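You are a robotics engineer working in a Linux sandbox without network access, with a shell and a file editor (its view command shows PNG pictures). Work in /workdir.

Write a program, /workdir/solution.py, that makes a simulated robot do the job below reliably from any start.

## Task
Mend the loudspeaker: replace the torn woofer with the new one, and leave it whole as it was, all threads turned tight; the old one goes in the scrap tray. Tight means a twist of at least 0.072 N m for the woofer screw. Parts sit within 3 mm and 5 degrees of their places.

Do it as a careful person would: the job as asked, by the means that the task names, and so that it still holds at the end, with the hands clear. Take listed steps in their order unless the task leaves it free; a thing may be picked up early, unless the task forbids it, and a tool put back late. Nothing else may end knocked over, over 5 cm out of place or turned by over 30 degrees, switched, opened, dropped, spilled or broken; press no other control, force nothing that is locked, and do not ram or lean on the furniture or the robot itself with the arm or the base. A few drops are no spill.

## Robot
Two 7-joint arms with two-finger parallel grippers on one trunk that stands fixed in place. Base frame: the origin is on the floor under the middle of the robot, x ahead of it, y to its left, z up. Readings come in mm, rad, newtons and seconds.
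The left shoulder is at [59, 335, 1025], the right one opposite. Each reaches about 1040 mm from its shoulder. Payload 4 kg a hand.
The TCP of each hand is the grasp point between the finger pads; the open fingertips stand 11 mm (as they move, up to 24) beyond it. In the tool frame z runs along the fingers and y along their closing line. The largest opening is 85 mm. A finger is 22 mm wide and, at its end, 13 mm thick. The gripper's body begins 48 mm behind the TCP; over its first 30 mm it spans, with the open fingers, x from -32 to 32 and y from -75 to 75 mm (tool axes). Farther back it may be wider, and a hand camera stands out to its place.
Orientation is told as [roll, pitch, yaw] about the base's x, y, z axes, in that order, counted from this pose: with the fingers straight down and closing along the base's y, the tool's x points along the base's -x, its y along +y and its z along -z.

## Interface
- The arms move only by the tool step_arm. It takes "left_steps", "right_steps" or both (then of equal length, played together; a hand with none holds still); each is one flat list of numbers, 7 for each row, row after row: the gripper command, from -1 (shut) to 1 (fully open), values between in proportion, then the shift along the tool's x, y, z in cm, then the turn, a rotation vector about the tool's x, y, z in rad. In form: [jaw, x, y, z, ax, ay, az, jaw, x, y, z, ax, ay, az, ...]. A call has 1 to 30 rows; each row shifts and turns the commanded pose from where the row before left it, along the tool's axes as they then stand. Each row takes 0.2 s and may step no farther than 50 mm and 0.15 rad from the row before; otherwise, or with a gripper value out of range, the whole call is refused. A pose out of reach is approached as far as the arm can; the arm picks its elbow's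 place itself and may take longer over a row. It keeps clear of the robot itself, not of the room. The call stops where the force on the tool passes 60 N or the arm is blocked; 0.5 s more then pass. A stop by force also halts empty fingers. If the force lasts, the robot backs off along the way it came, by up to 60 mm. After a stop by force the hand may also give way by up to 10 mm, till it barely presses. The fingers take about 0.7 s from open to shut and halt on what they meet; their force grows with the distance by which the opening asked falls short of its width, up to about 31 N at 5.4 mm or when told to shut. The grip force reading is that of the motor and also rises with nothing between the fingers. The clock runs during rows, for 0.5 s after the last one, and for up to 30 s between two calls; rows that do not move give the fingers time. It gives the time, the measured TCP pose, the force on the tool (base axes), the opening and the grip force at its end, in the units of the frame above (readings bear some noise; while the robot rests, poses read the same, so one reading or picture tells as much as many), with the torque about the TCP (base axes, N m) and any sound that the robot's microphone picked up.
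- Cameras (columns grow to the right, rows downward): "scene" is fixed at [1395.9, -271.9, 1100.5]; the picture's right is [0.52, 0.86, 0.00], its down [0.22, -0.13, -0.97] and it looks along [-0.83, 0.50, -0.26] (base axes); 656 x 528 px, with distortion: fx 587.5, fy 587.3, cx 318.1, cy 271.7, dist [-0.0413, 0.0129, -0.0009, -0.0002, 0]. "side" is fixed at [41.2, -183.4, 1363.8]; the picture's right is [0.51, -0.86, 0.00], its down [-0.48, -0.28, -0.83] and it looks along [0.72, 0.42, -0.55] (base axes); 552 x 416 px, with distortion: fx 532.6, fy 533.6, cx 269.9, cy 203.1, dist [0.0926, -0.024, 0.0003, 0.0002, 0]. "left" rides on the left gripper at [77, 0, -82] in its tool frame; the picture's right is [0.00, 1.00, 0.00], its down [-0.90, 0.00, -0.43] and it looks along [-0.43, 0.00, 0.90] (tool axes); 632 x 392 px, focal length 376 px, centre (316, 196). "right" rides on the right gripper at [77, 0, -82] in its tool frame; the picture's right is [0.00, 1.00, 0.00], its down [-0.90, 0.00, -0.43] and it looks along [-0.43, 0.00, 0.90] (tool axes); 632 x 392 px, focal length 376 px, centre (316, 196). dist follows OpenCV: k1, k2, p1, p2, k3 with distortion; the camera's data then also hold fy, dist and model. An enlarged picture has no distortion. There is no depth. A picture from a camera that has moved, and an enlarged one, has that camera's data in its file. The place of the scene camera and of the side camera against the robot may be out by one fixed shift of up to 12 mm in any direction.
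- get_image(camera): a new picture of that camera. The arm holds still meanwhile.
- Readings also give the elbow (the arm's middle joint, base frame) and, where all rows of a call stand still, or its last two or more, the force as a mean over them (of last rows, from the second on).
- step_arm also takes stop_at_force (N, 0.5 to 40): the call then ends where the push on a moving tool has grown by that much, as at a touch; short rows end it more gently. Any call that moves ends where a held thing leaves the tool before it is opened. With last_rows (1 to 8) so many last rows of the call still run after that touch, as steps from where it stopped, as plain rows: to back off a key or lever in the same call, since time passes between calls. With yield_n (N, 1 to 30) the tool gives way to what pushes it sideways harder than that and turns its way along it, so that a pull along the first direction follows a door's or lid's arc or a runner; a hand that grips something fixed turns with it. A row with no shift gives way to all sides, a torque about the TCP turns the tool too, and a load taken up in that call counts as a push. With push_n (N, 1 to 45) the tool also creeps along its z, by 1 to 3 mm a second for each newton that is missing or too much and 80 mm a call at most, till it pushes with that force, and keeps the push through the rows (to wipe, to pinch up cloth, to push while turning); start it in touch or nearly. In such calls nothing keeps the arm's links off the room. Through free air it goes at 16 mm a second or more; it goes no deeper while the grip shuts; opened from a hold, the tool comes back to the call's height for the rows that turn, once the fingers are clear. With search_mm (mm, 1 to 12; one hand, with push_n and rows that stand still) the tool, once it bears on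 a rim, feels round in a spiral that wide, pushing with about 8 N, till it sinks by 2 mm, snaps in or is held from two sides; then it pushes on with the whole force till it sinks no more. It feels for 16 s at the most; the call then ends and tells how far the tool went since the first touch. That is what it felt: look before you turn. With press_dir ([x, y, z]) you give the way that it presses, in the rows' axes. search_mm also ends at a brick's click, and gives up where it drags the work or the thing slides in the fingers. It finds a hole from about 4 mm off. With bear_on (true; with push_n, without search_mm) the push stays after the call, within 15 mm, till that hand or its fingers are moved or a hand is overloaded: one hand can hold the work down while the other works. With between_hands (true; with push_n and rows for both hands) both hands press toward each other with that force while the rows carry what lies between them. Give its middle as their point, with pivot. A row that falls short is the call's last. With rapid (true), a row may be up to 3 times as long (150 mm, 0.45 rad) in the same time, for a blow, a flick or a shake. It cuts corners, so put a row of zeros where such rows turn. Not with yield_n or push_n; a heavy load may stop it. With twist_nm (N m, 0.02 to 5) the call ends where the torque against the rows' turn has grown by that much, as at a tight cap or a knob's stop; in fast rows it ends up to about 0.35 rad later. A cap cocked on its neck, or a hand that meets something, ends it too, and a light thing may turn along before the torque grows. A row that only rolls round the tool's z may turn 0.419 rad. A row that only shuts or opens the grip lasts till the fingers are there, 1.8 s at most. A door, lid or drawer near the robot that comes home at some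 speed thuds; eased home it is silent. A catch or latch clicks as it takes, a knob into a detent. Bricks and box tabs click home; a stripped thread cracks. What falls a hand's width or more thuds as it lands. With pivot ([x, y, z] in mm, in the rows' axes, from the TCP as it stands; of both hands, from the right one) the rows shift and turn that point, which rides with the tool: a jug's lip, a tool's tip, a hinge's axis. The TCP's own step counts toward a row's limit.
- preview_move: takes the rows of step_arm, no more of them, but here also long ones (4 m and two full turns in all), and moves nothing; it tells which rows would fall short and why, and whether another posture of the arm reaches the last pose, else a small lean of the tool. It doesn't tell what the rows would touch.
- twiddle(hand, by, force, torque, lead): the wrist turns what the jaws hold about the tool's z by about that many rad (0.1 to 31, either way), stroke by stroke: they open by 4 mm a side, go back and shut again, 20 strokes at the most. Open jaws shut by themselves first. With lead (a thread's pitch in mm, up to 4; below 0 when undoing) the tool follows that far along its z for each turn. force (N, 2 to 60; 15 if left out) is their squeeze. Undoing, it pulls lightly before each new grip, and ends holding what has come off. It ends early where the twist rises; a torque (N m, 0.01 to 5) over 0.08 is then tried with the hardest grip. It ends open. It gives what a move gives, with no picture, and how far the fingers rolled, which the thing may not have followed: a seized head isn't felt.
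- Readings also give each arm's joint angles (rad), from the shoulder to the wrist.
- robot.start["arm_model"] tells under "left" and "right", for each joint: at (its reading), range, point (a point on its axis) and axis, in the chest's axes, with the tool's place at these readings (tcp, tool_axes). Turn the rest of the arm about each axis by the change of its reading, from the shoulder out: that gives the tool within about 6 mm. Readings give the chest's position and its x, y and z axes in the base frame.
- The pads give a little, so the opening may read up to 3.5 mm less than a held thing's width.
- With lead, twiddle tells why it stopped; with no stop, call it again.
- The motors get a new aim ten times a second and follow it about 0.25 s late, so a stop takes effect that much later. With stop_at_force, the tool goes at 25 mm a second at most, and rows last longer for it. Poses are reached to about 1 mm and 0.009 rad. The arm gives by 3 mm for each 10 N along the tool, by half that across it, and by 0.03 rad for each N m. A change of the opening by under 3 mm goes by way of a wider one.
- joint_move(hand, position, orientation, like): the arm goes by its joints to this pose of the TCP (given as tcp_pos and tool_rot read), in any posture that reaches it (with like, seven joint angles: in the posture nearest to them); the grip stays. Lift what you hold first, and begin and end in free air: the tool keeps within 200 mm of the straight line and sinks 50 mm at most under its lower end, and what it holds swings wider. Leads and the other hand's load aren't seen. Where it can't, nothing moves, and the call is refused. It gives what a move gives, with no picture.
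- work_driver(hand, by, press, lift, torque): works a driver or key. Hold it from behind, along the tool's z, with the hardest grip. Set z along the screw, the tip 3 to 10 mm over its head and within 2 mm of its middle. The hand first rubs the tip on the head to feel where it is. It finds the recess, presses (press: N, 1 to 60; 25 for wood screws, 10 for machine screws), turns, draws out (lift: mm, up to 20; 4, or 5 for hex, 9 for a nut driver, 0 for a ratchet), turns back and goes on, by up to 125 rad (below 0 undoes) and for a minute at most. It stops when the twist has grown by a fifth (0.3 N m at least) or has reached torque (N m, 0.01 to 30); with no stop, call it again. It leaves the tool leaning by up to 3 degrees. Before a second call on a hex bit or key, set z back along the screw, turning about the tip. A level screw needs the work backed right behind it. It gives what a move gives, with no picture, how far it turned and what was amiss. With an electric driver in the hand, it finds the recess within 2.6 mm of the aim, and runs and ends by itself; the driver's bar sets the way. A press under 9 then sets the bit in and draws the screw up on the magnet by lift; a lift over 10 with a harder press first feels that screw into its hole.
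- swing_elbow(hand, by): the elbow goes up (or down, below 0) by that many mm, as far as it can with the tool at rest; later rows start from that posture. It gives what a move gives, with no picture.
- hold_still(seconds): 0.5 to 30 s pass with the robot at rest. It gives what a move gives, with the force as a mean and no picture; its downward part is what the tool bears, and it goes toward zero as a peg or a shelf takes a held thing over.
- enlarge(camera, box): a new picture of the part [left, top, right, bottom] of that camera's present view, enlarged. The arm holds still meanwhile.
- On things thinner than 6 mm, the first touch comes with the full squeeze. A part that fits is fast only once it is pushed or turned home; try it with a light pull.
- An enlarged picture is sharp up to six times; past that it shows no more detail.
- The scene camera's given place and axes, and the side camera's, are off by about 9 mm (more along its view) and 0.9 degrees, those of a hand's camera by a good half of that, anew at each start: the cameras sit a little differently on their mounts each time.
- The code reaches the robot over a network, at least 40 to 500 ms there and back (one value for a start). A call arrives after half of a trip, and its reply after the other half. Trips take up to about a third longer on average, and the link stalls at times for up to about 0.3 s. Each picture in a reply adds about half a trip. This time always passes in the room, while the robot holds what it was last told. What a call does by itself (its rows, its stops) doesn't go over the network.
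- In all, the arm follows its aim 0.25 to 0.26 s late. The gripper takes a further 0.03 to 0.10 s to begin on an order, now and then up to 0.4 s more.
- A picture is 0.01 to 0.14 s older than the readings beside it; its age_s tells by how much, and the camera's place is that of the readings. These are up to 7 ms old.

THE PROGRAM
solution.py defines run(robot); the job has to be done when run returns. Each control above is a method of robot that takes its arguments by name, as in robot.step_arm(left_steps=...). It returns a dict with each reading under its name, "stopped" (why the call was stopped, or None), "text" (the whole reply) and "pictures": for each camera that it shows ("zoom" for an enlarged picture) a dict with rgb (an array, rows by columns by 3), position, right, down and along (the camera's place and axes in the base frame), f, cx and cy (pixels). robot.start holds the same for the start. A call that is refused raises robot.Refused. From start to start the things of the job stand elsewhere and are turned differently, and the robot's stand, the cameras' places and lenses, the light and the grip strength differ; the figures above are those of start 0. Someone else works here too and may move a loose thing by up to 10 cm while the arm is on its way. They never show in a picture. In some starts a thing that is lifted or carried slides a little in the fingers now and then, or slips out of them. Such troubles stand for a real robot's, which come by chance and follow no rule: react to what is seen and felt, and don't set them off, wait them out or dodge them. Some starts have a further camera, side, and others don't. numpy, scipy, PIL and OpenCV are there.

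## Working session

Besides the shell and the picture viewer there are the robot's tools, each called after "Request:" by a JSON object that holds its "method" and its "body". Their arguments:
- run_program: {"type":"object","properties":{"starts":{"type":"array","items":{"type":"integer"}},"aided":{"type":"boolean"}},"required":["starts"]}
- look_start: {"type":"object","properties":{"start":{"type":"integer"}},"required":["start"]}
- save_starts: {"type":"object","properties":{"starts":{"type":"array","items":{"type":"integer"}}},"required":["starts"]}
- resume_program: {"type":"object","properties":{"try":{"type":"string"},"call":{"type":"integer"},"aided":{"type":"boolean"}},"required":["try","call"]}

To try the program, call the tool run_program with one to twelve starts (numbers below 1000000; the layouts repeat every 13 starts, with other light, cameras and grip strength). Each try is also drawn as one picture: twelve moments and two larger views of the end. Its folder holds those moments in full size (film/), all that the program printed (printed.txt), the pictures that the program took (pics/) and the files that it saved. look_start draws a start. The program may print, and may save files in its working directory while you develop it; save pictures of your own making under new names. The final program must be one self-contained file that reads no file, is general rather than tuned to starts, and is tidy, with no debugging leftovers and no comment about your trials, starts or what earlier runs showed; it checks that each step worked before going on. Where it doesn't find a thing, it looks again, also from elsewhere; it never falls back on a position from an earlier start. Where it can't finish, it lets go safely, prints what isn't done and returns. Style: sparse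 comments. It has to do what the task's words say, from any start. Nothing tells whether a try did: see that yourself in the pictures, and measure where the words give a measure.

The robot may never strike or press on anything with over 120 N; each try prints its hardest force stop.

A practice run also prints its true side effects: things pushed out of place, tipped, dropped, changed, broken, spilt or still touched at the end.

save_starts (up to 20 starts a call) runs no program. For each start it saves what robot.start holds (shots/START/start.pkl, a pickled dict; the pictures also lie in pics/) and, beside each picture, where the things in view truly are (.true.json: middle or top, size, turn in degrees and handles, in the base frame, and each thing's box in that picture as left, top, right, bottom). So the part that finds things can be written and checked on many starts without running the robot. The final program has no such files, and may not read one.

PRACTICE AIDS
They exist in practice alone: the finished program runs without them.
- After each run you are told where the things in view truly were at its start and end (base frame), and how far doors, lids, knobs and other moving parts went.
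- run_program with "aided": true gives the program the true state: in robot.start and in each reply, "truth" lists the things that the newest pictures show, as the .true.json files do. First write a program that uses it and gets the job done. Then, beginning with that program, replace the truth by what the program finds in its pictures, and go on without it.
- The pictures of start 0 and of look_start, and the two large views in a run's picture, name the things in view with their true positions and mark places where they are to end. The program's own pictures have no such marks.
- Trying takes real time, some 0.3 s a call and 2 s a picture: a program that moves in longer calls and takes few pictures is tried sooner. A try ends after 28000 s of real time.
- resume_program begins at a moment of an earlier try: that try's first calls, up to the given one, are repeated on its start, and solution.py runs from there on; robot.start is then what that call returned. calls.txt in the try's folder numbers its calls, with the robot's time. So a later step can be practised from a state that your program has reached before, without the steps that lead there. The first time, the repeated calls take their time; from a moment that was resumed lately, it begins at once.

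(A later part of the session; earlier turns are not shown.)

```bash
cd /workdir; cat src/c_arm.py; sed -n 1,330p src/d_job.py
```

```text
class Arm:
    """One arm. sense is the way round that its wrist can turn the hand from pointing away from the shoulder."""

    def __init__(self, robot, side, sense):
        self.robot, self.side, self.sense, self.shoulder = robot, side, sense, SHOULDER * [1, sense, 1]
        self.reading, self.jaw, self.holding = robot.start, 1.0, None
        self.aim = self.pose()

    def read(self, name):
        return np.array(self.reading[self.side + '_' + name], float)

    def pose(self):
        return self.read('tcp_pos'), Rotation.from_euler('xyz', self.read('tool_rot')).as_matrix() @ FLIP

    def at(self, point):
        position, R = self.pose()
        return position + R @ point

    def yaw_and_swing(self, position, R):
        axis = np.cross(-UP, R[:, 2])
        size = np.linalg.norm(axis)
        swing = axis / max(size, 1e-9) * np.arctan2(size, -R[2, 2])
        middle = radial(position, self.shoulder) + self.sense * 2.6
        return middle + wrap(bearing(rot(-swing) @ R @ FLIP @ X) - middle), swing

    def spare_reach(self, position, R):
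        return REACH - np.linalg.norm(position + R @ WRIST - self.shoulder)

    def reachable(self, position, R, point):
        """That pose, leaned outward about point by a few degrees if the arm is too short for it."""
        swing, fixed = np.cross(heading(radial(position, self.shoulder)), UP), position + R @ point
        for lean in np.arange(0, 4.1, 0.5) * DEG:
            Q = rot(lean * swing) @ R
            if self.spare_reach(fixed - Q @ point, Q) > 0:
                break
        return fixed - Q @ point, Q

    def rows(self, way, step, turn):
        (position, R), rows = self.aim, []
        for goal, Q in way:
            Q = R if Q is None else Q
            (yaw, swing), (new_yaw, new_swing) = self.yaw_and_swing(position, R), self.yaw_and_swing(goal, Q)
            angle = abs(new_yaw - yaw) + np.linalg.norm(new_swing - swing)
            count = int(np.ceil(max(1, np.linalg.norm(goal - position) / step, angle / turn)))
            for t in np.arange(1, count + 1) / count:
                N = rot(swing + t * (new_swing - swing)) @ rot((yaw + t * (new_yaw - yaw)) * UP) @ FLIP
                rows.append([self.jaw, *(R.T @ (goal - position) / count / 10), *rotvec(R.T @ N)])
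                R = N
            position = np.array(goal, float)
        self.aim = position, R
        return rows

    def play(self, way=(), step=40, turn=0.14, rest=1, **options):
        """Run through the poses of way; tells why the arm stopped early, if it did."""
        rows = self.rows(way, step, turn) + [[self.jaw, 0, 0, 0, 0, 0, 0]] * rest
        for first in range(0, len(rows), 30):
            steps = [float(v) for row in rows[first:first + 30] for v in row]
            self.reading = self.robot.step_arm(**{self.side + '_steps': steps}, **options)
            stopped = self.reading['stopped'] or ('out of reach' if 'out of reach' in self.reading['text'] else None)
            if self.holding and (self.read('width') < 3 or 'left the tool' in (stopped or '')):
                lost, self.holding, self.aim = self.holding, None, self.pose()
                raise Slipped(f'the {lost} slipped out of the hand')
            if stopped:
                self.aim = self.pose()
                return stopped
        return None

    def go(self, *way, step=40, trust=0.3, slack=15):
        goal = way[-1][0], next((R for _, R in way[::-1] if R is not None), self.aim[1])
        stopped = self.play(way, step)
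        if stopped == 'out of reach':
            stopped = self.play([goal], step)
        position, R = self.pose()
        miss, tilt = position - goal[0], rotvec(R @ goal[1].T)
        if stopped and (stopped != 'out of reach' or np.linalg.norm(miss) > slack):
            raise Trouble(f'the {self.side} arm did not get there: {stopped}')
        if stopped or np.linalg.norm(miss) > 2.5 or np.linalg.norm(tilt) > 0.015:
            trust = 1.0
        self.aim = goal[0] + trust * miss, rot(trust * tilt) @ goal[1]

    def put(self, point, target, R, within=0.5, tries=4):
        for _ in range(tries):
            self.go(self.reachable(target - R @ point, R, point), step=15, trust=0.5)
            miss = self.at(point) - target
            if np.hypot(*miss[:2]) < within and abs(miss[2]) < 2 * within:
                return

    def feel(self, shift, force, step):
        """Shift till something is touched; tells whether it was."""
        return bool(self.play([(self.aim[0] + shift, None)], step, stop_at_force=force))

    def rise(self, by, step=15):
        self.go((self.aim[0] + by * UP, None), step=step)

    def above(self, point, z):
        """The waypoint straight up that brings point to the height z, unless it is higher already."""
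        position, R = self.aim
        return self.reachable(position + max(0.0, z - (position + R @ point)[2]) * UP, R, point)

    def turned(self, point, angle, turn):
        """The waypoints, turn apart, that turn the hand about the vertical through point."""
        position, R = self.aim
        count = int(np.ceil(abs(angle) / turn))
        turns = [rot(angle * k / count * UP) @ R for k in range(1, count + 1)]
        return [(position + R @ point - Q @ point, Q) for Q in turns]

    def set_jaw(self, width):
        self.jaw = width / 42.5 - 1

    def grip(self, width, rest=4):
        self.set_jaw(width)
        self.play(rest=rest)
        return self.read('width')

    def release(self, width, rise, step=15):
        self.holding = None
        self.grip(width)
        self.rise(rise, step)

    def press(self, force, way=(), **options):
        stopped = self.play(way, push_n=force, press_dir=[float(v) for v in self.pose()[1].T @ -UP], **options)
        self.aim = self.pose()[0], self.aim[1]
        return stopped

    def twist(self, point, angle, turn, force, torque):
        """Press down and turn about the vertical through point; tells whether that torque came up."""
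        return 'torque' in (self.press(force, self.turned(point, angle, turn), rest=0, twist_nm=torque) or '')


class Job:
    LOOKOUTS = [(0, 0), (0, -150), (-110, -40), (130, -20), (0, 130), (130, -170), (-110, -190)]
    CALIBRATION = [(15, 0, 0, 280, 316, 90), (15, 15, 0, 175, 316, 120), (15, -20, 0, 200, 500, 70),
                   (60, 0, 20, 280, 110, 90), (100, 15, 0, 190, 130, 100), (100, -20, 0, 280, 316, 230),
                   (150, 0, -20, 270, 530, 110), (190, 10, 0, 165, 316, 60), (190, -20, 0, 260, 200, 170)]
    HEAD_IN_HAND = np.array([4.5, 0.0, 17.5])
    HAND_REST = np.array([430.0, 200.0, 1150.0]), attitude(0.3)
    HELPER_REST = np.array([350.0, -430.0, 1150.0]), attitude(-1.0)

    def __init__(self, robot):
        self.robot = robot
        self.hand, self.helper = Arm(robot, 'left', 1), Arm(robot, 'right', -1)
        self.mount, self.table = Mount(), 740.0
        self.cabinet = self.dock = self.tip = self.driver_axes = self.scrap = None
        self.green_side, self.was_inward = 1, None
        self.heads = {corner: (*corner, LOOSE_HEAD) for corner in CORNERS}
        self.leftmost = self.hand.aim[0][1] + 70

    # Looking

    def picture(self):
        return View(self.robot.get_image(camera='left')['pictures']['left'], self.mount)

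    def enlarged(self, point, reach):
        (position, R), mount, lens = self.hand.pose(), self.mount, self.robot.start['pictures']['left']
        v = (CAMERA_AXES.T @ (R.T @ (point - position) - mount.seat) - mount.shift) @ rot(mount.turn)
        size = np.array(lens['rgb'].shape[1::-1])
        half = np.clip(reach * lens['f'] / v[2], 33, size.min() / 2)
        column, row = np.clip([lens['cx'], lens['cy']] + lens['f'] * v[:2] / v[2], half, size - half)
        box = [int(column - half), int(row - half), int(column + half), int(row + half)]
        return View(self.robot.enlarge(camera='left', box=box)['pictures']['zoom'], self.mount)

    @staticmethod
    def viewpoint(point, R, distance, column=316, row=120):
        """The hand's pose from which point shows at that pixel."""
        ray = CAMERA_AXES @ [(column - 316) / 376, (row - 196) / 376, 1]
        return point - R @ (CAMERA_AT + distance * ray / np.linalg.norm(ray)), R

    def travel(self, pose, point=FINGERTIPS, clear=255, slack=15):
        """Go to a pose with point at least that high above the table on the way."""
        hand, z, (position, R) = self.hand, self.table + clear, pose
        over = position + max(0.0, z - (position + R @ point)[2]) * UP
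        hand.go(hand.above(point, z), hand.reachable(over, R, point), hand.reachable(position, R, point), slack=slack)

    def overhead(self, point, lean=15, turn=0.0):
        """An attitude with the camera on the far side, from where it looks nearly straight down."""
        toward = radial(point) + turn
        return attitude(toward + np.pi, lean * DEG, toward)

    def scan(self, name, near, height, find):
        """Look from one place after another round near, till find gives the thing's place."""
        for dx, dy in self.LOOKOUTS:
            middle = np.array([near[0] + dx, min(near[1] + dy, self.leftmost), self.table + height])
            far = apart(middle, SHOULDER)
            if far > 730 and height < CABINET_HEIGHT:
                pose = self.viewpoint(middle, self.overhead(middle, 28), 350)
            else:
                R = attitude(radial(middle) + 0.5, max(-15, (far - 520) / 10) * DEG)
                pose = self.viewpoint(middle, R, 480 - 0.75 * height, row=150)
            self.travel(pose, slack=200)
            place = find(self.picture(), middle)
            if place:
                return place
        raise Trouble(f'{name} is nowhere to be seen')

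    def scan_for(self, name, near, height, outline, yaws, grain, enough):
        def find(view, middle):
            place = view.search(outline, middle, 330 - 0.6 * height, yaws, grain)
            return place if place.support > enough else None

        return self.scan(name, near, height, find)

    def spot(self, view, outline, place, enough, yaws, grain=2.0):
        """The place in view of a thing last seen at place, which may have been moved since; else None."""
        found = view.settle(outline, place, (4, 1.5, 1))
        if found.support < enough:
            found = view.search(outline, place.origin, 130, yaws, grain)
        return found if found.support >= enough else None

    def find_cabinet(self, outline=CABINET, overhead=False):
        yaws = np.arange(0, 360, 6) * DEG
        for attempt in range(4):
            if self.cabinet is None or attempt > 1 and not self.hand.holding:
                self.cabinet = self.scan_for('the loudspeaker', (620, 70), CABINET_HEIGHT, outline, yaws, 3, 0.5)
            middle = self.cabinet.at(0, 40)
            if self.hand.holding == 'driver':
                R = self.upright(radial(middle) + 0.4 + 0.1 * attempt)
                position, R = self.viewpoint(middle, R, 340, 505, 100)
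                position[2] = max(position[2], middle[2] + 45 - (R @ self.tip)[2])
                self.travel((position, R), self.tip, CABINET_HEIGHT + 45, slack=60)
            else:
                R = self.overhead(middle) if overhead else attitude(radial(middle) + 0.5, 14 * DEG)
                self.travel(self.viewpoint(middle, R, 250 + 40 * attempt), clear=CABINET_HEIGHT + 70, slack=60)
            view = self.picture()
            found = self.spot(view, outline, self.cabinet, 0.4, yaws)
            if found:
                moved, self.cabinet = apart(found.origin, self.cabinet.origin), found
                if moved < 25:
                    return view
        raise Trouble('the loudspeaker cannot be made out')

    def cabinet_stayed(self, view):
        """Follow the cabinet's small shifts in a view that shows only a part of it."""
        old, new = self.cabinet, view.settle(BOX, self.cabinet, (4, 1.5, 1))
        if new.support < 0.07 or apart(new.origin, old.origin) > 3:
            return False
        share = min(0.5, new.support)
        self.cabinet = Place(old.origin + share * (new.origin - old.origin), old.yaw + share * (new.yaw - old.yaw))
        return True

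    def find_driver(self):
        """The driver stands in its block and shows a white cross on its red top."""
        def find(view, middle):
            rgb, points = view.from_above(middle, 260, 1.0)
            red = np.nan_to_num(rgb[..., 0] - 1.7 * rgb[..., 1] - 10) > 0
            ring = np.float32([[9 < np.hypot(x, y) < 13 for x in range(-13, 14)] for y in range(-13, 14)])
            pale = np.nan_to_num(rgb[..., 1])
            score = cv2.blur(pale, (5, 5)) - cv2.filter2D(pale, -1, ring / ring.sum())
            score *= cv2.filter2D(np.float32(red), -1, ring / ring.sum()) > 0.9
            if score.max() < 30:
                return None
            best = points.reshape(-1, 3)[score.argmax()]
            place = self.enlarged(best, 35).search(CROSS, best, 8, np.arange(0, 90, 15) * DEG, 0.5)
            return place if place.support > 0.7 else None

        place = self.scan('the electric driver', (370, 190), BLOCK_HEIGHT - HOLE_DEPTH + DRIVER_LENGTH, find)
        self.dock = Place(level(place.origin, self.table + BLOCK_HEIGHT), wrap(place.yaw, np.pi / 2))
        return place.origin

    def calibrate(self):
        """Find the camera's true seat and the table's height from several views of the cross on the driver."""
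        for _ in range(3):
            self.mount = Mount()
            cross, sights, levers, gaps = self.find_driver(), [], [], []
            for yaw, tilt, roll, distance, column, row in self.CALIBRATION:
                R = rot((radial(cross) + 0.35 + yaw * DEG) * UP) @ rot(-tilt * DEG * Y) @ rot(roll * DEG * X) @ FLIP
                self.hand.go(self.viewpoint(cross, R, distance, column, row), slack=60)
                view = self.enlarged(cross, 35)
                levers.append(np.c_[view.tool_axes, -X, -Y])
                gaps.append(view.eye - self.hand.pose()[0])
                place = view.search(CROSS, cross, 25, np.arange(0, 90, 15) * DEG, 0.5)
                if place.support > 0.7:
                    sights.append((view, (view.pixel(place.origin) - view.centre) / view.f))

            def misses(n):
                seen = [((n[6:] - v.eye) @ v.axes - n[:3]) @ rot(n[3:6]) for v, _ in sights]
                errors = [p[:2] - slope * p[2] for p, (_, slope) in zip(seen, sights)]
                return np.concatenate(errors + [n[:3] / 40, n[3:6] / 0.08])

            result = least_squares(misses, [0, 0, 0, 0, 0, 0, *cross], x_scale='jac')
            if len(sights) >= 8 and abs(result.fun[:-6]).max() < 0.7:
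                told = least_squares(lambda n: np.ravel(levers @ n - gaps), [*CAMERA_AT, 0, 0], loss='soft_l1',
                                     f_scale=0.2).x
                self.mount = Mount(told[:3], level(told[3:], 0), result.x[:3], result.x[3:6])
                cross = result.x[6:] + self.mount.bias
                self.table = cross[2] - DRIVER_LENGTH + HOLE_DEPTH - BLOCK_HEIGHT
                self.dock = Place(level(cross, self.table + BLOCK_HEIGHT), self.dock.yaw)
                return
        raise Trouble("the hand's camera could not be calibrated")

    # Moving

    def get_ready(self):
        """Both arms go to rest with their elbows up, the right one first."""
        for arm, (position, R) in (self.helper, self.HELPER_REST), (self.hand, self.HAND_REST):
            arm.go(arm.above(ZERO, 1130))
            like = [-arm.sense * radial(position, arm.shoulder), 0.3, 0, 1.3, 0, 1.5, 2.4]
            arm.reading = self.robot.joint_move(hand=arm.side, position=position.tolist(), like=like,
                                                orientation=rotvec(R @ FLIP).tolist())
            arm.aim = arm.pose()

    def room(self, position, R):
        """How far the hand in that pose keeps from the things on the table and from the arm's limits."""
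        balls = position + HAND_BALLS[:, :3] @ R.T
        boxes = [(self.cabinet, (0, 40, 0), (75, 115)), (self.dock, (42, 0, 0), (95, 35)),
                 (self.dock, (0, 0, 156), (22, 26)), (self.dock, (84, 0, 126), (15, 15))]
        roll = self.hand.yaw_and_swing(position, R)[0] - radial(position)
        gaps = [self.hand.spare_reach(position, R), 100 * (roll - 0.2)]
        for place, top, half in boxes:
            offsets = (balls - place.origin) @ place.R - top
            outside = np.maximum(0, np.c_[abs(offsets[:, :2]) - half, offsets[:, 2]])
            gaps += list(np.linalg.norm(outside, axis=1) - HAND_BALLS[:, 3])
        return min(gaps)

    def roomiest(self, attitudes, *targets):
        """The first attitude that leaves room with the fingertips at those targets, else the one that leaves most."""
        return max(attitudes, key=lambda R: min(12, *(self.room(target - R @ FINGERTIPS, R) for target in targets)))

    def feed(self, point, goal, R, height, slack, force):
        """Lower a held thing's point from that height to goal, trying a little aside wherever it stops short."""
        hand = self.hand
        for offset in around(0.8, 13):
            hand.put(point, goal - offset + height * UP, R, 0.4)
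            hand.feel(-(height + 1) * UP, force, 1.2)
            if hand.at(point)[2] < goal[2] + slack:
                return True
            hand.go(hand.above(point, goal[2] + height), step=4)
        return False

    # The driver

    def upright(self, yaw):
        """The hand's attitude at that yaw that holds the driver straight up."""
        return rot((yaw + np.pi) * UP) @ self.driver_axes.T

    def measure_driver(self, view):
        tip, R = view.in_room(self.tip, self.driver_axes)
        grip = tip + DRIVER_GRIP * R[:, 2]
        guesses = [(slide, tilt) for slide in (0, -8, 8, -16, 16, -24, -32) for tilt in (0, -7, 7, -14, 14, -22, 22)]
        for slide, tilt in sorted(guesses, key=lambda guess: np.hypot(*guess)):
            Q = R @ rot(tilt * DEG * Y)
            tip, Q, support = view.settle_free(PANEL, grip + (slide - DRIVER_GRIP) * Q[:, 2], Q, (4, 1.5, 0.7), 0.02)
            if support > 0.85:
                self.tip, self.driver_axes = view.in_hand(tip, Q)
                return
        self.hand.play()  # a fresh reading tells whether it has slipped out
        raise Trouble('the driver is not in the hand as it should be')

    def take_driver(self):
        """Grip the driver and raise it, its shaft still in the block."""
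        hand = self.hand
        for attempt in range(4):
            if attempt > 1:
                self.find_driver()
            R = attitude(self.dock.yaw + np.pi, 24 * DEG)
            tip = self.dock.at(z=-HOLE_DEPTH)
            hand.set_jaw(70)
            self.travel((tip + (DRIVER_LENGTH + 27) * UP, R))
            tip, axes, support = self.picture().settle_free(DRIVER, tip, self.dock.R, (6, 2, 0.7), 0.02)
            if support < 0.7:
                continue
            grip = tip + DRIVER_GRIP * axes[:, 2]
            self.dock = Place(level(tip + HOLE_DEPTH * axes[:, 2], self.dock.origin[2]), bearing(axes[:, 0]))
            R = attitude(self.dock.yaw + np.pi, 24 * DEG)
            hand.go((grip + 46 * UP, R))
            if hand.feel(-44 * UP, 5, 5):
                continue
            hand.put(ZERO, grip, R, 0.7, 3)
            if not 38 < hand.grip(0, 5) < 47:
                hand.grip(70)
                continue
            hand.holding = 'driver'
            position, R = hand.pose()
            self.tip, self.driver_axes = R.T @ (tip - position), R.T @ axes
            hand.rise(HOLE_DEPTH - 25, 12)
            return
        raise Trouble('the driver could not be taken')

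    def turn_in_dock(self, yaw):
        self.measure_driver(self.picture())
        now = wrap(bearing(self.hand.aim[1] @ -self.driver_axes[:, 0]) - np.pi / 2) + np.pi / 2
        turns = [self.upright(angle) for angle in np.linspace(now, yaw, 2 + int(abs(yaw - now) / 0.12))]
        self.hand.go(*[(self.dock.at(z=-25) - R @ self.tip, R) for R in turns])

    def draw_driver(self):
        hand = self.hand
        hand.go(hand.above(self.tip, self.dock.origin[2] + 30), step=12)
        hand.go((self.dock.at(30, -90, 30) - hand.aim[1] @ self.tip, None), step=25)

    def dock_driver(self):
        """Bring the driver's shaft into its hole."""
        hand = self.hand
        for attempt, reach in enumerate((10, 30, 110, 30)):
            R = self.upright(self.dock.yaw + np.pi)
            position, R = self.viewpoint(self.dock.origin, R, 310 + 30 * (attempt % 3), 150, 50)
            position[2] = max(position[2], self.dock.origin[2] + 40 - (R @ self.tip)[2])
            self.travel((position, R), self.tip, CABINET_HEIGHT + 35)
            self.measure_driver(self.picture())
            hole = self.enlarged(self.dock.origin, 30 + reach).search(BLOCK_HOLE, self.dock.origin, reach, [0], 0.5)
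            if hole.support < 0.6:
                continue
            self.dock = Place(hole.origin, self.dock.yaw)
            R = self.upright(self.dock.yaw + np.pi)
            hand.go((hole.at(z=35) - R @ self.tip, R))
            self.measure_driver(self.picture())
            hand.put(self.tip, hole.at(z=3), self.upright(self.dock.yaw + np.pi), 0.6)
            if hand.feel(-28 * UP, 3, 2):
                hand.press(7, rest=2, search_mm=3)
            if hand.at(self.tip)[2] < hole.origin[2] - 20:
                hand.go(hand.above(self.tip, hole.origin[2] - 25), step=12)
                return
        raise Trouble('the driver could not be put back')

    def leave_driver(self):
        hand = self.hand
        self.turn_in_dock(self.dock.yaw + np.pi)
        hand.feel((28 - HOLE_DEPTH) * UP, 4, 4)
        hand.feel(-8 * UP, 3, 1.5)
        hand.release(68, 70)

    def green_shows(self):
        view = self.picture()
        self.measure_driver(view)
        tip, R = view.in_room(self.tip, self.driver_axes)
        for side in (1, -1):
            spots = np.array([[[0, side * y, BAR_HEIGHT + z] for y in range(24, 33)] for z in range(-6, 7, 2)])
            red, green, blue = np.nan_to_num(view.sample(view.pixel(tip + spots @ R.T))).transpose(2, 0, 1)
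            if np.mean(green > 1.3 * np.maximum(red, blue) + 5) > 0.2:
                self.green_side = side
                return True
        return False

    def set_way(self, inward):
        """The driver turns screws in while the green end of its bar is pushed in; the right hand pushes the bar."""
        hand, helper, push, R = self.hand, self.helper, heading(105 * DEG), attitude(-75 * DEG, 80 * DEG, 105 * DEG)
        for attempt in range(4):
            if self.green_shows() != inward:
                return
            side = self.green_side * (1 if inward or attempt % 2 else -1)
            self.turn_in_dock((15 if side > 0 else 195) * DEG)
            self.measure_driver(self.picture())
            bar = hand.at(self.tip + (BAR_HEIGHT - 5) * self.driver_axes[:, 2])
            outside = bar - 110 * push - R @ FINGERTIPS
            helper.set_jaw(0)
            helper.go((outside + 90 * UP, R), (outside, R))
            helper.put(FINGERTIPS, bar - 42 * push, R, 1.0, 2)
            helper.feel((17 + attempt) * push, 5, 1.5)
            helper.go((outside, R), (outside + 90 * UP, R), self.HELPER_REST)
        raise Trouble("the driver's bar could not be set")

    def seat_bit(self, corner, lowest, highest):
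        """Set the bit into the screw whose head stands between those heights."""
        hand = self.hand
        for attempt in range(3):
            if np.linalg.norm(self.tip) > DRIVER_GRIP + 15:
                self.dock_driver()
                self.leave_driver()
                self.take_driver()
                self.draw_driver()
            if attempt:
```

```bash
cd /workdir; sed -n 331,833p src/d_job.py
```

```text
                self.measure_driver(self.find_cabinet())
            head = self.cabinet.at(*corner, highest)
            yaw = radial(head) + 0.5
            R = self.upright(yaw)
            self.travel((head + 14 * UP - R @ self.tip, R), self.tip, CABINET_HEIGHT + 35)
            for offset in around(1.0, 3):
                view = self.picture()
                self.measure_driver(view)
                if not self.cabinet_stayed(view):
                    break
                hand.put(self.tip, self.cabinet.at(*corner, highest + 4) + offset, self.upright(yaw), 0.8, 3)
                hand.press(3, rest=7)
                if self.bit_sits(corner, lowest, highest):
                    return
                hand.go(hand.above(self.tip, head[2] + 14), step=10)
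        raise Trouble('the bit did not go into a screw')

    def bit_sits(self, corner, lowest, highest, within=2.6):
        tip = self.cabinet.local(self.hand.at(self.tip))
        return apart(tip, corner) < within and lowest - 4.8 < tip[2] < highest - 1.2

    def draw_bit(self, unwind=0.0):
        hand = self.hand
        position, R = hand.aim[0], rot(unwind * UP) @ hand.aim[1]
        hand.go((position, R), (position, R), hand.reachable(position + 30 * UP, R, self.tip), step=7.5)

    def undo(self, corner):
        hand = self.hand
        for attempt in range(3):
            self.seat_bit(corner, TIGHT_HEAD, LOOSE_HEAD if attempt else TIGHT_HEAD)
            for rows in (20, 6, 6, 6):
                before = hand.at(self.tip)[2]
                hand.press(13, rest=rows)
                if hand.at(self.tip)[2] - before < 0.4:
                    break
            undone = self.bit_sits(corner, LOOSE_HEAD, LOOSE_HEAD + 2, 4.5)
            self.draw_bit()
            if undone:
                return
        raise Trouble('a screw did not come undone')

    def tighten(self, corner):
        """Run the screw down till the twist rises, then prove the twist once more: by hand, else by the motor."""
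        hand = self.hand
        for attempt in range(4):
            self.seat_bit(corner, TIGHT_HEAD if attempt else LOOSE_HEAD, LOOSE_HEAD)
            if self.bit_sits(corner, LOOSE_HEAD, LOOSE_HEAD):
                hand.press(12, rest=8)
            hand.twist(self.tip, -0.147, 0.005, 10, PROOF_TWIST)
            tight = self.bit_sits(corner, TIGHT_HEAD, TIGHT_HEAD, 4.5) and (
                hand.twist(self.tip, -0.29, 0.03, 4, PROOF_TWIST)
                or hand.twist(self.tip, -0.058, 0.004, 10, PROOF_TWIST))
            self.draw_bit(0.05)
            if tight:
                return
        raise Trouble('a screw did not come tight')

    # The screws

    def screw_attitude(self, head):
        """Beside the tweeter on the near side, the camera is swung away from the tool block."""
        x, y, _ = self.cabinet.local(head)
        return attitude(radial(head) + (1.2 if x < 0 and y > 60 else 0.5), 17 * DEG)

    def see_head(self, head, reach=6):
        """The top of an upright screw, if one shows within reach of that place."""
        view = self.enlarged(head, 14 + reach)
        rgb, points = view.from_above(head, reach + 4, 0.15)
        grey = cv2.GaussianBlur(np.nan_to_num(rgb.mean(2)), (0, 0), 1.5)
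        radius = 0.15 * np.hypot(*np.mgrid[-24:25, -24:25])
        rim = cv2.erode(grey, np.uint8(abs(radius - 3.25) < 0.15))
        recess = cv2.filter2D(grey, -1, (radius < 2.3) / np.sum(radius < 2.3))
        score = (rim - recess) / (rim + recess + 20) * (np.linalg.norm(points - head, axis=2) < reach)
        found = view.settle(SCREW_HEAD, Place(points.reshape(-1, 3)[score.argmax()], 0), (0.3, 0.2))
        return found.origin if score.max() + 0.3 * found.support > 0.24 else None

    def pick_screw(self, spot):
        """Take the upright screw whose top is near that spot of the cabinet; gives its tip in the hand's axes."""
        hand = self.hand
        for attempt in range(6):
            hand.set_jaw(24)
            self.find_cabinet()
            head = self.cabinet.at(*spot)
            R = self.screw_attitude(head)
            self.travel((head + 14 * UP - R @ self.HEAD_IN_HAND, R), clear=CABINET_HEIGHT + 45)
            head = self.see_head(head, min(6 + 3 * attempt, 15))
            if head is None:
                if attempt > 1:
                    raise Slipped('a screw is not where it should stand')
                continue
            hand.put(self.HEAD_IN_HAND, head + 10 * UP, R, 1.5, 2)
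            if hand.feel(-8 * UP, 3, 3):
                continue
            hand.put(self.HEAD_IN_HAND, head, R, 0.7)
            if 7.5 < hand.grip(0) < 10.5:
                hand.holding = 'screw'
                position, R = hand.pose()
                tip = R.T @ (head - SCREW_LENGTH * UP - position) * [1, 0, 1]
                with suppress(Slipped):
                    caught = hand.feel(12 * UP, 6, 3)
                    if caught:
                        hand.play(hand.turned(tip, 0.9, 0.08))
                        caught = hand.feel(12 * UP, 6, 3)
                    if not caught:
                        hand.go(hand.above(tip, self.cabinet.origin[2] + 22), step=15)
                        return tip
            self.release_screw()
        raise Trouble('a screw could not be picked up')

    def screw_lean(self, grip):
        """How the screw held at grip leans, as a turn from upright; none if that is slight or unclear."""
        view = self.enlarged(grip, 20)
        facing = rot(bearing(view.eye - grip) * UP)
        fits = [view.settle_free(SCREW, grip + shift - SCREW_GRIP * R[:, 2], R, (0.9, 0.5, 0.25), 0.3)
                for R in (facing @ rot(tilt * DEG * Y) for tilt in (0, -11, 11)) for shift in around(1.5, 13)]
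        _, R, support = max(fits, key=lambda fit: fit[2] - 0.5 * np.hypot(*fit[1][:2, 2]))
        lean = np.cross(UP, R[:, 2])
        return lean * (support > 0.6 and np.linalg.norm(lean) > 4 * DEG)

    def carry_screw(self, tip, spot):
        """Bring the screw over that spot of the cabinet; gives its tip, the spot's place and the hand's attitude."""
        goal = self.cabinet.at(*spot)
        R = self.screw_attitude(goal)
        self.travel((level(goal, self.cabinet.origin[2] + 10) - R @ tip, R), tip, CABINET_HEIGHT + 22)
        lean = rot(self.screw_lean(self.hand.at(tip) + SCREW_GRIP * UP))
        return tip + SCREW_GRIP * R.T @ (UP - lean @ UP), goal, lean.T @ R

    def release_screw(self):
        self.hand.release(24, 14, 7)

    def stand_screw(self, tip, corner):
        """Stand the held screw of that corner beside the tweeter."""
        hand = self.hand
        tip, spot, R = self.carry_screw(tip, PARKING[corner])
        hand.put(tip, spot + 3 * UP, R, 1.5, 2)
        if not hand.feel(-7 * UP, 1.5, 0.7):
            raise Trouble('a screw could not be set down')
        self.release_screw()
        head = self.see_head(spot + SCREW_LENGTH * UP)
        if head is None:
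            raise Slipped('the screw did not stay upright')
        self.heads[corner] = self.cabinet.local(head)

    def park_screw(self, corner):
        try:
            self.stand_screw(self.pick_screw(self.heads[corner]), corner)
        except Slipped:
            self.recover_screw(corner)

    def insert_screw(self, corner):
        for _ in range(4):
            try:
                tip = self.pick_screw(self.heads[corner])
                tip, goal, R = self.carry_screw(tip, (*corner, LOOSE_HEAD - SCREW_LENGTH))
                if not self.feed(tip, goal, R, 9, 1.5, 1.5):
                    raise Trouble('a screw did not go into its hole')
            except Slipped:
                self.recover_screw(corner)
                continue
            self.release_screw()
            self.heads[corner] = (*corner, LOOSE_HEAD + 3)
            head = self.see_head(goal + SCREW_LENGTH * UP)
            if head is not None and apart(head, goal) < 1.8:
                return
        raise Trouble('a screw does not sit in its hole')

    # A fallen screw

    def see_thread(self, near, reach):
        """The middle of a lying screw's thread within reach of that place; it may point either way."""
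        rgb, points = self.enlarged(near, reach + 9).from_above(near, reach + 8, 0.2)
        ripple, inner, places = rgb.mean(2), np.s_[40:-40, 40:-40], []
        ripple = np.nan_to_num(ripple - cv2.blur(ripple, (5, 5)))
        ripple /= cv2.GaussianBlur(abs(ripple), (0, 0), 2) + 0.1
        for yaw in np.arange(0, 180, 10) * DEG:
            phase = 2 * np.pi / PITCH * points @ heading(yaw)
            power = np.hypot(*(cv2.GaussianBlur(ripple * wave(phase), (0, 0), 5) for wave in (np.sin, np.cos)))
            step = np.int32(np.round(15 * heading(yaw)[1::-1]))
            score = np.min([np.roll(power, k * step, (0, 1)) for k in (-1, 0, 1)], 0)[inner]
            places.append(Place(points[inner].reshape(-1, 3)[score.argmax()], yaw, score.max()))
        return best_of(places, 0.23)

    def look_down_at(self, point):
        self.travel(self.viewpoint(point, self.overhead(point), 200), clear=CABINET_HEIGHT + 45, slack=60)

    def grip_lying_screw(self, point, target, R):
        """Bring that point of the fingers down to the surface at target and shut them on the screw's head."""
        hand = self.hand
        hand.put(point, target + 8 * UP, R, 0.6)
        hand.feel(-12 * UP, 1.5, 0.8)
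        if not 7.5 < hand.grip(0) < 10.5:
            hand.release(18, 20, 7)
            raise Slipped('a fallen screw could not be gripped')
        hand.holding = 'screw'

    def shift_lying_screw(self, thread, goal):
        """Lay the screw at goal, with its own yaw turned into goal's."""
        hand, R = self.hand, attitude(thread.yaw + np.pi)
        hand.set_jaw(18)
        self.travel((thread.at(z=12) - R @ FINGERTIPS, R), clear=CABINET_HEIGHT + 45)
        self.grip_lying_screw(FINGERTIPS, thread.at(z=-5), R)
        R = attitude(goal.yaw + np.pi)
        self.travel((goal.at(z=12) - R @ FINGERTIPS, R), clear=CABINET_HEIGHT + 30)
        hand.put(FINGERTIPS, goal.at(z=5), R, 1.0, 2)
        hand.feel(-9 * UP, 1.5, 0.8)
        hand.release(18, 20, 7)

    def take_lying_screw(self, thread):
        """Lay the screw on a free corner and grip its head there aslant, as if it stood; gives its tip in the hand."""
        hand, goal = self.hand, Place(self.cabinet.at(-58, -58), self.cabinet.yaw + 45 * DEG)
        R, lying = attitude(goal.yaw + np.pi, 61 * DEG, goal.yaw), goal.R @ rot(-78 * DEG * Y)
        for turn in wrap(thread.yaw - goal.yaw, np.pi), np.pi:
            self.shift_lying_screw(Place(thread.origin, goal.yaw + turn), goal)
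            self.travel((goal.at(-8, 0, 15) - R @ FINGER_CORNER, R), FINGER_CORNER, CABINET_HEIGHT + 70)
            view = self.enlarged(goal.origin, 20)
            fits = [view.settle_free(SCREW, goal.at(6, 0, 2) + shift, lying, (0.9, 0.5, 0.25), 0.3)
                    for shift in around(1.5, 13)]
            tip, axes, support = max(fits, key=lambda fit: fit[2])
            if support > 0.6:
                self.grip_lying_screw(FINGER_CORNER, level(tip + SCREW_GRIP * axes[:, 2], goal.origin[2]), R)
                position, R = hand.pose()
                hand.rise(70)
                return R.T @ (tip - position) * [1, 0, 1]
            thread = Place(goal.at(z=5), goal.yaw)
        raise Slipped('a fallen screw cannot be made out')

    def take_stray_screw(self, corner):
        """Search the cabinet's top for a screw that lies or stands astray; gives its tip in the hand's axes."""
        others = [self.cabinet.at(*spot) for key, spot in self.heads.items() if key != corner]
        last = self.hand.at(FINGERTIPS)
        self.find_cabinet(overhead=True)
        tiles = [self.cabinet.at(x, y, 5) for x in (-50, 0, 50) for y in (-50, 0, 50, 95, 135)]
        for tile in sorted(tiles, key=lambda tile: apart(tile, last)):
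            self.look_down_at(tile)
            thread = self.see_thread(tile, 26)
            if thread and min(apart(thread.origin, other) for other in others) > 7:
                return self.take_lying_screw(thread)
            head = self.see_head(tile + 10 * UP, 36)
            if head is not None and min(apart(head, other) for other in others) > 12:
                spot = self.cabinet.local(head)[:2]
                return self.pick_screw((*spot, LOOSE_HEAD if apart(spot, corner) < 3 else SCREW_LENGTH))
        raise Trouble('a fallen screw is nowhere to be seen')

    def recover_screw(self, corner):
        for _ in range(4):
            with suppress(Slipped):
                return self.stand_screw(self.take_stray_screw(corner), corner)
        raise Trouble('a fallen screw could not be stood up again')

    # The woofers

    def woofer_stands(self, view, place):
        """A standing woofer shows its blue cone, at the height that fits what is under it."""
        x, y, z = self.cabinet.local(place.origin)
        ground = 0 if abs(x) < 75 and abs(y - 40) < 115 else -CABINET_HEIGHT
        height = FLANGE if np.hypot(x, y) < 8 else ground + WOOFER_HEIGHT
        red, _, blue = view.sample(view.pixel(place.origin + 0.8 * CONE[None, :, :3])).T
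        return abs(z - height) < 5 and np.mean(blue > 1.15 * red) > 0.4

    def find_woofer(self, near):
        """Find a stray woofer on the table or on the loudspeaker, and tip it upright if it lies on its side."""
        def wanted(place):
            if self.scrap is None:
                return self.cabinet.local(place.origin)[0] > -110
            return apart(place.origin, self.scrap) > 110

        def find(view, middle):
            def places(outline, heights, yaws):
                spots = [level(middle + offset, self.table + z) for offset in around(85, 13) for z in heights]
                return filter(wanted, (view.search(outline, spot, 62, yaws, 2.5) for spot in spots))

            heights = WOOFER_HEIGHT, CABINET_HEIGHT + FLANGE, CABINET_HEIGHT + WOOFER_HEIGHT
            standing = best_of((place for place in places(CONE, heights, [0]) if self.woofer_stands(view, place)), 0.4)
            return standing or best_of(places(LYING_WOOFER, [LYING_HEIGHT], np.arange(0, 360, 10) * DEG), 0.45)

        for _ in range(4):
            place = self.scan('the woofer', near, WOOFER_HEIGHT, find)
            if place.origin[2] > self.table + LYING_HEIGHT + 1:
                return place
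            self.tip_upright(place)
            near = place.at(-65)
        raise Trouble('the woofer could not be set upright')

    def tip_upright(self, lying):
        """Push the upper edge of the flange back over the magnet; the plug passes between the fingers."""
        hand, start, end = self.hand, lying.at(8, 0, 27), lying.at(-52, 0, 27)
        R = self.roomiest([attitude(lying.yaw + turn * DEG, lean * DEG, lying.yaw + toward * DEG)
                           for lean in (0, 15) for toward in range(0, 360, 90) for turn in (0, 180)], start, end)
        hand.set_jaw(34)
        self.travel((start + 40 * UP - R @ FINGERTIPS, R))
        if not hand.feel(-40 * UP, 3, 4):
            hand.feel(end - start, 8, 4)
        hand.rise(40)

    def lift_woofer(self, outline, place, attitude_for):
        """Take a woofer by its plug; gives its middle and axes in the hand's axes."""
        hand, yaws = self.hand, np.arange(0, 90, 6) * DEG
        for attempt in range(6):
            R = self.roomiest([rot(turn * DEG * UP) @ attitude_for(place) for turn in (0, 90, -90)], place.origin)
            hand.set_jaw(34)
            self.travel((place.at(z=36 + 60 * (attempt % 2)) - R @ FINGERTIPS, R))
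            view = self.picture()
            found = best_of([self.spot(view, outline, Place(place.at(z=z), place.yaw), 0.45, yaws) for z in (0, 3.5)])
            if not found:
                if attempt:
                    place = self.find_woofer(place.origin)
                continue
            moved, place = apart(found.origin, place.origin), found
            if moved > 6:
                continue
            hand.go((place.at(z=24) - R @ FINGERTIPS, R), step=15)
            if hand.feel(-20 * UP, 4, 4):
                continue
            hand.put(FINGERTIPS, place.at(z=2), R, 0.6, 3)
            if not 16 < hand.grip(0) < 23:
                hand.grip(34)
                continue
            hand.holding = 'woofer'
            position, R = hand.pose()
            held = R.T @ (place.origin - position), R.T @ place.R
            if hand.feel(12 * UP, 14, 3):
                raise Trouble('the woofer does not come free')
            hand.rise(50, 10)
            return held
        raise Trouble('the woofer could not be taken')

    def measure_woofer(self, view, held):
        origin, R, support = view.settle_free(WOOFER, *view.in_room(*held), (5, 1.5, 0.7), 0.05)
        if support < 0.4:
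            raise Slipped('the woofer is not in the hand as it should be')
        return view.in_hand(origin, R)

    def carry(self, point, target, R):
        z = self.table + CABINET_HEIGHT + SCREW_LENGTH + WOOFER_HEIGHT + 18
        self.hand.go(self.hand.above(point, z), (level(target, z) - R @ point, R), step=25)

    def set_down(self):
        """Lower whatever is held till it touches, and let go of it."""
        hand = self.hand
        if hand.holding:
            hand.feel((self.table - hand.at(FINGERTIPS)[2]) * UP, 3, 3)
        hand.release(min(85, hand.read('width') + 15), 20)

    def lay_in_tray(self, held, tray):
        hand = self.hand
        for _ in range(3):
            goal = level(tray.origin - 18 * heading(radial(tray.origin)), self.table + TRAY_FLOOR + WOOFER_HEIGHT)
            R = self.overhead(goal, 28)
            self.carry(held[0], goal, R)
            hand.go((goal + 70 * UP - R @ held[0], R), step=25)
            found = self.spot(self.picture(), TRAY, tray, 0.25, np.arange(0, 90, 6) * DEG, 3)
            if found and apart(found.origin, tray.origin) < 15:
                hand.feel(-62 * UP, 4, 5)
                hand.feel(-14 * UP, 3, 2)
                hand.release(34, 45)
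                return
            tray = found or tray
        raise Trouble('the scrap tray cannot be made out')

    def scrap_old_woofer(self):
        hand, yaws = self.hand, np.arange(0, 90, 6) * DEG
        tray = self.scan_for('the scrap tray', self.cabinet.origin + [190, -20, 0], TRAY_HEIGHT, TRAY, yaws, 3, 0.45)
        self.find_cabinet(overhead=True)
        old = Place(self.cabinet.at(z=FLANGE), self.cabinet.yaw)
        for _ in range(3):
            with suppress(Slipped):
                self.lay_in_tray(self.lift_woofer(CONE, old, lambda place: self.overhead(place.origin, 28)), tray)
            near = hand.at(FINGERTIPS)
            hand.set_jaw(85)
            self.travel(self.viewpoint(tray.origin, self.overhead(tray.origin, 28), 350), slack=200)
            view = self.picture()
            tray = self.spot(view, TRAY, tray, 0.25, yaws, 3) or tray
            red, _, blue = view.from_above(tray.origin, 62, 2)[0].T
            if np.mean(red < 1.45 * blue) > 0.1:
                self.scrap = tray.origin
                return
            self.find_cabinet(BOX, overhead=True)
            old = self.find_woofer(near)
        raise Trouble('the torn woofer could not be brought to the tray')

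    def seat_woofer(self, held):
        hand, nominal = self.hand, self.overhead(self.cabinet.origin)

        def square(held):
            yaw = bearing(nominal @ held[1][:, 0])
            return rot((yaw + wrap(self.cabinet.yaw - yaw, np.pi / 2)) * UP) @ held[1].T

        for attempt in range(4):
            self.carry(held[0], self.cabinet.origin, square(held))
            view = self.picture()
            held = self.measure_woofer(view, held)
            found = self.spot(view, BOX, self.cabinet, 0.25, self.cabinet.yaw + np.arange(-30, 31, 5) * DEG)
            if not found or apart(found.origin, self.cabinet.origin) > 2:
                self.cabinet = found or self.cabinet
                continue
            goal, R = self.cabinet.at(z=FLANGE), square(held)
            hand.put(held[0], goal + (WOOFER_HEIGHT + 5) * UP, R, 1.0, 2)
            if hand.feel((6 - WOOFER_HEIGHT) * UP, 3, 4):
                continue
            if self.feed(held[0], goal, R, 5, 0.6 + 0.15 * attempt, 2):
                hand.release(34, 45)
                return
        raise Trouble('the new woofer did not go into its seat')

    def fit_new_woofer(self):
        yaws = np.arange(0, 90, 6) * DEG
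        self.find_cabinet(OPEN_CABINET, overhead=True)
        new = self.scan_for('the new woofer', self.cabinet.origin - [220, 50, 0], WOOFER_HEIGHT, WOOFER, yaws, 2, 0.7)

        def attitude_for(place):
            return self.overhead(self.cabinet.origin, turn=wrap(place.yaw - self.cabinet.yaw, np.pi / 2))

        for attempt in range(4):
            with suppress(Slipped):
                self.seat_woofer(self.lift_woofer(WOOFER, new, attitude_for))
                view = self.find_cabinet(overhead=True)
                cone = view.settle(CONE, Place(self.cabinet.at(z=FLANGE), 0))
                centred = cone.support > 0.4 and apart(cone.origin, self.cabinet.origin) < 1.5 + 0.2 * attempt
                if centred and self.woofer_stands(view, cone):
                    return
            near = self.hand.at(FINGERTIPS)
            self.set_down()
            self.find_cabinet(BOX, overhead=True)
            new = self.find_woofer(near)
        raise Trouble('the new woofer does not sit in its place')

    # The whole job

    def find_bearings(self):
        self.get_ready()
        self.calibrate()

    def drive_screws(self, inward, drive):
        """Work the four screws crosswise."""
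        corners = list(CORNERS)
        for _ in range(3):
            with suppress(Slipped):
                self.find_cabinet()
                self.take_driver()
                if self.was_inward is None:
                    self.was_inward = not self.green_shows()
                self.set_way(inward)
                self.draw_driver()
                while corners:
                    drive(corners[0])
                    corners.pop(0)
                return
        raise Trouble('the driver keeps slipping out of the hand')

    def put_back_driver(self):
        """Leave the driver in its block, its bar set as it was."""
        for _ in range(3):
            with suppress(Slipped):
                if self.hand.holding:
                    self.dock_driver()
                else:
                    self.take_driver()
                self.set_way(self.was_inward)
                self.leave_driver()
                return
        raise Trouble('the driver keeps slipping out of the hand')

    def undo_screws(self):
        self.drive_screws(False, self.undo)

    def take_out_screws(self):
        for corner in PARKING:
            self.park_screw(corner)

    def put_in_screws(self):
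        for corner in reversed(PARKING):
            self.insert_screw(corner)

    def tighten_screws(self):
        self.drive_screws(True, self.tighten)

    def let_go(self):
        """Put down whatever is held and take both hands clear."""
        hand, helper = self.hand, self.helper
        with suppress(Exception):
            helper.go(helper.above(ZERO, 1000), self.HELPER_REST)
        with suppress(Exception):
            if hand.holding == 'driver':
                self.dock_driver()
                self.leave_driver()
        with suppress(Exception):
            self.set_down()
        with suppress(Exception):
            hand.go(hand.above(FINGERTIPS, self.table + 270), slack=200)


def run(robot):
    job = Job(robot)
    steps = [job.find_bearings, job.undo_screws, job.put_back_driver, job.take_out_screws, job.scrap_old_woofer,
             job.fit_new_woofer, job.put_in_screws, job.tighten_screws, job.put_back_driver]
    try:
        while steps:
            steps[0]()
            steps.pop(0)
        print('done: the new woofer is in, its screws are tight and the torn one is in the scrap tray')
    except Exception as trouble:
        print(f'stopped: {trouble}. Not done:', ', '.join(step.__name__.replace('_', ' ') for step in steps))
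    job.let_go()
```

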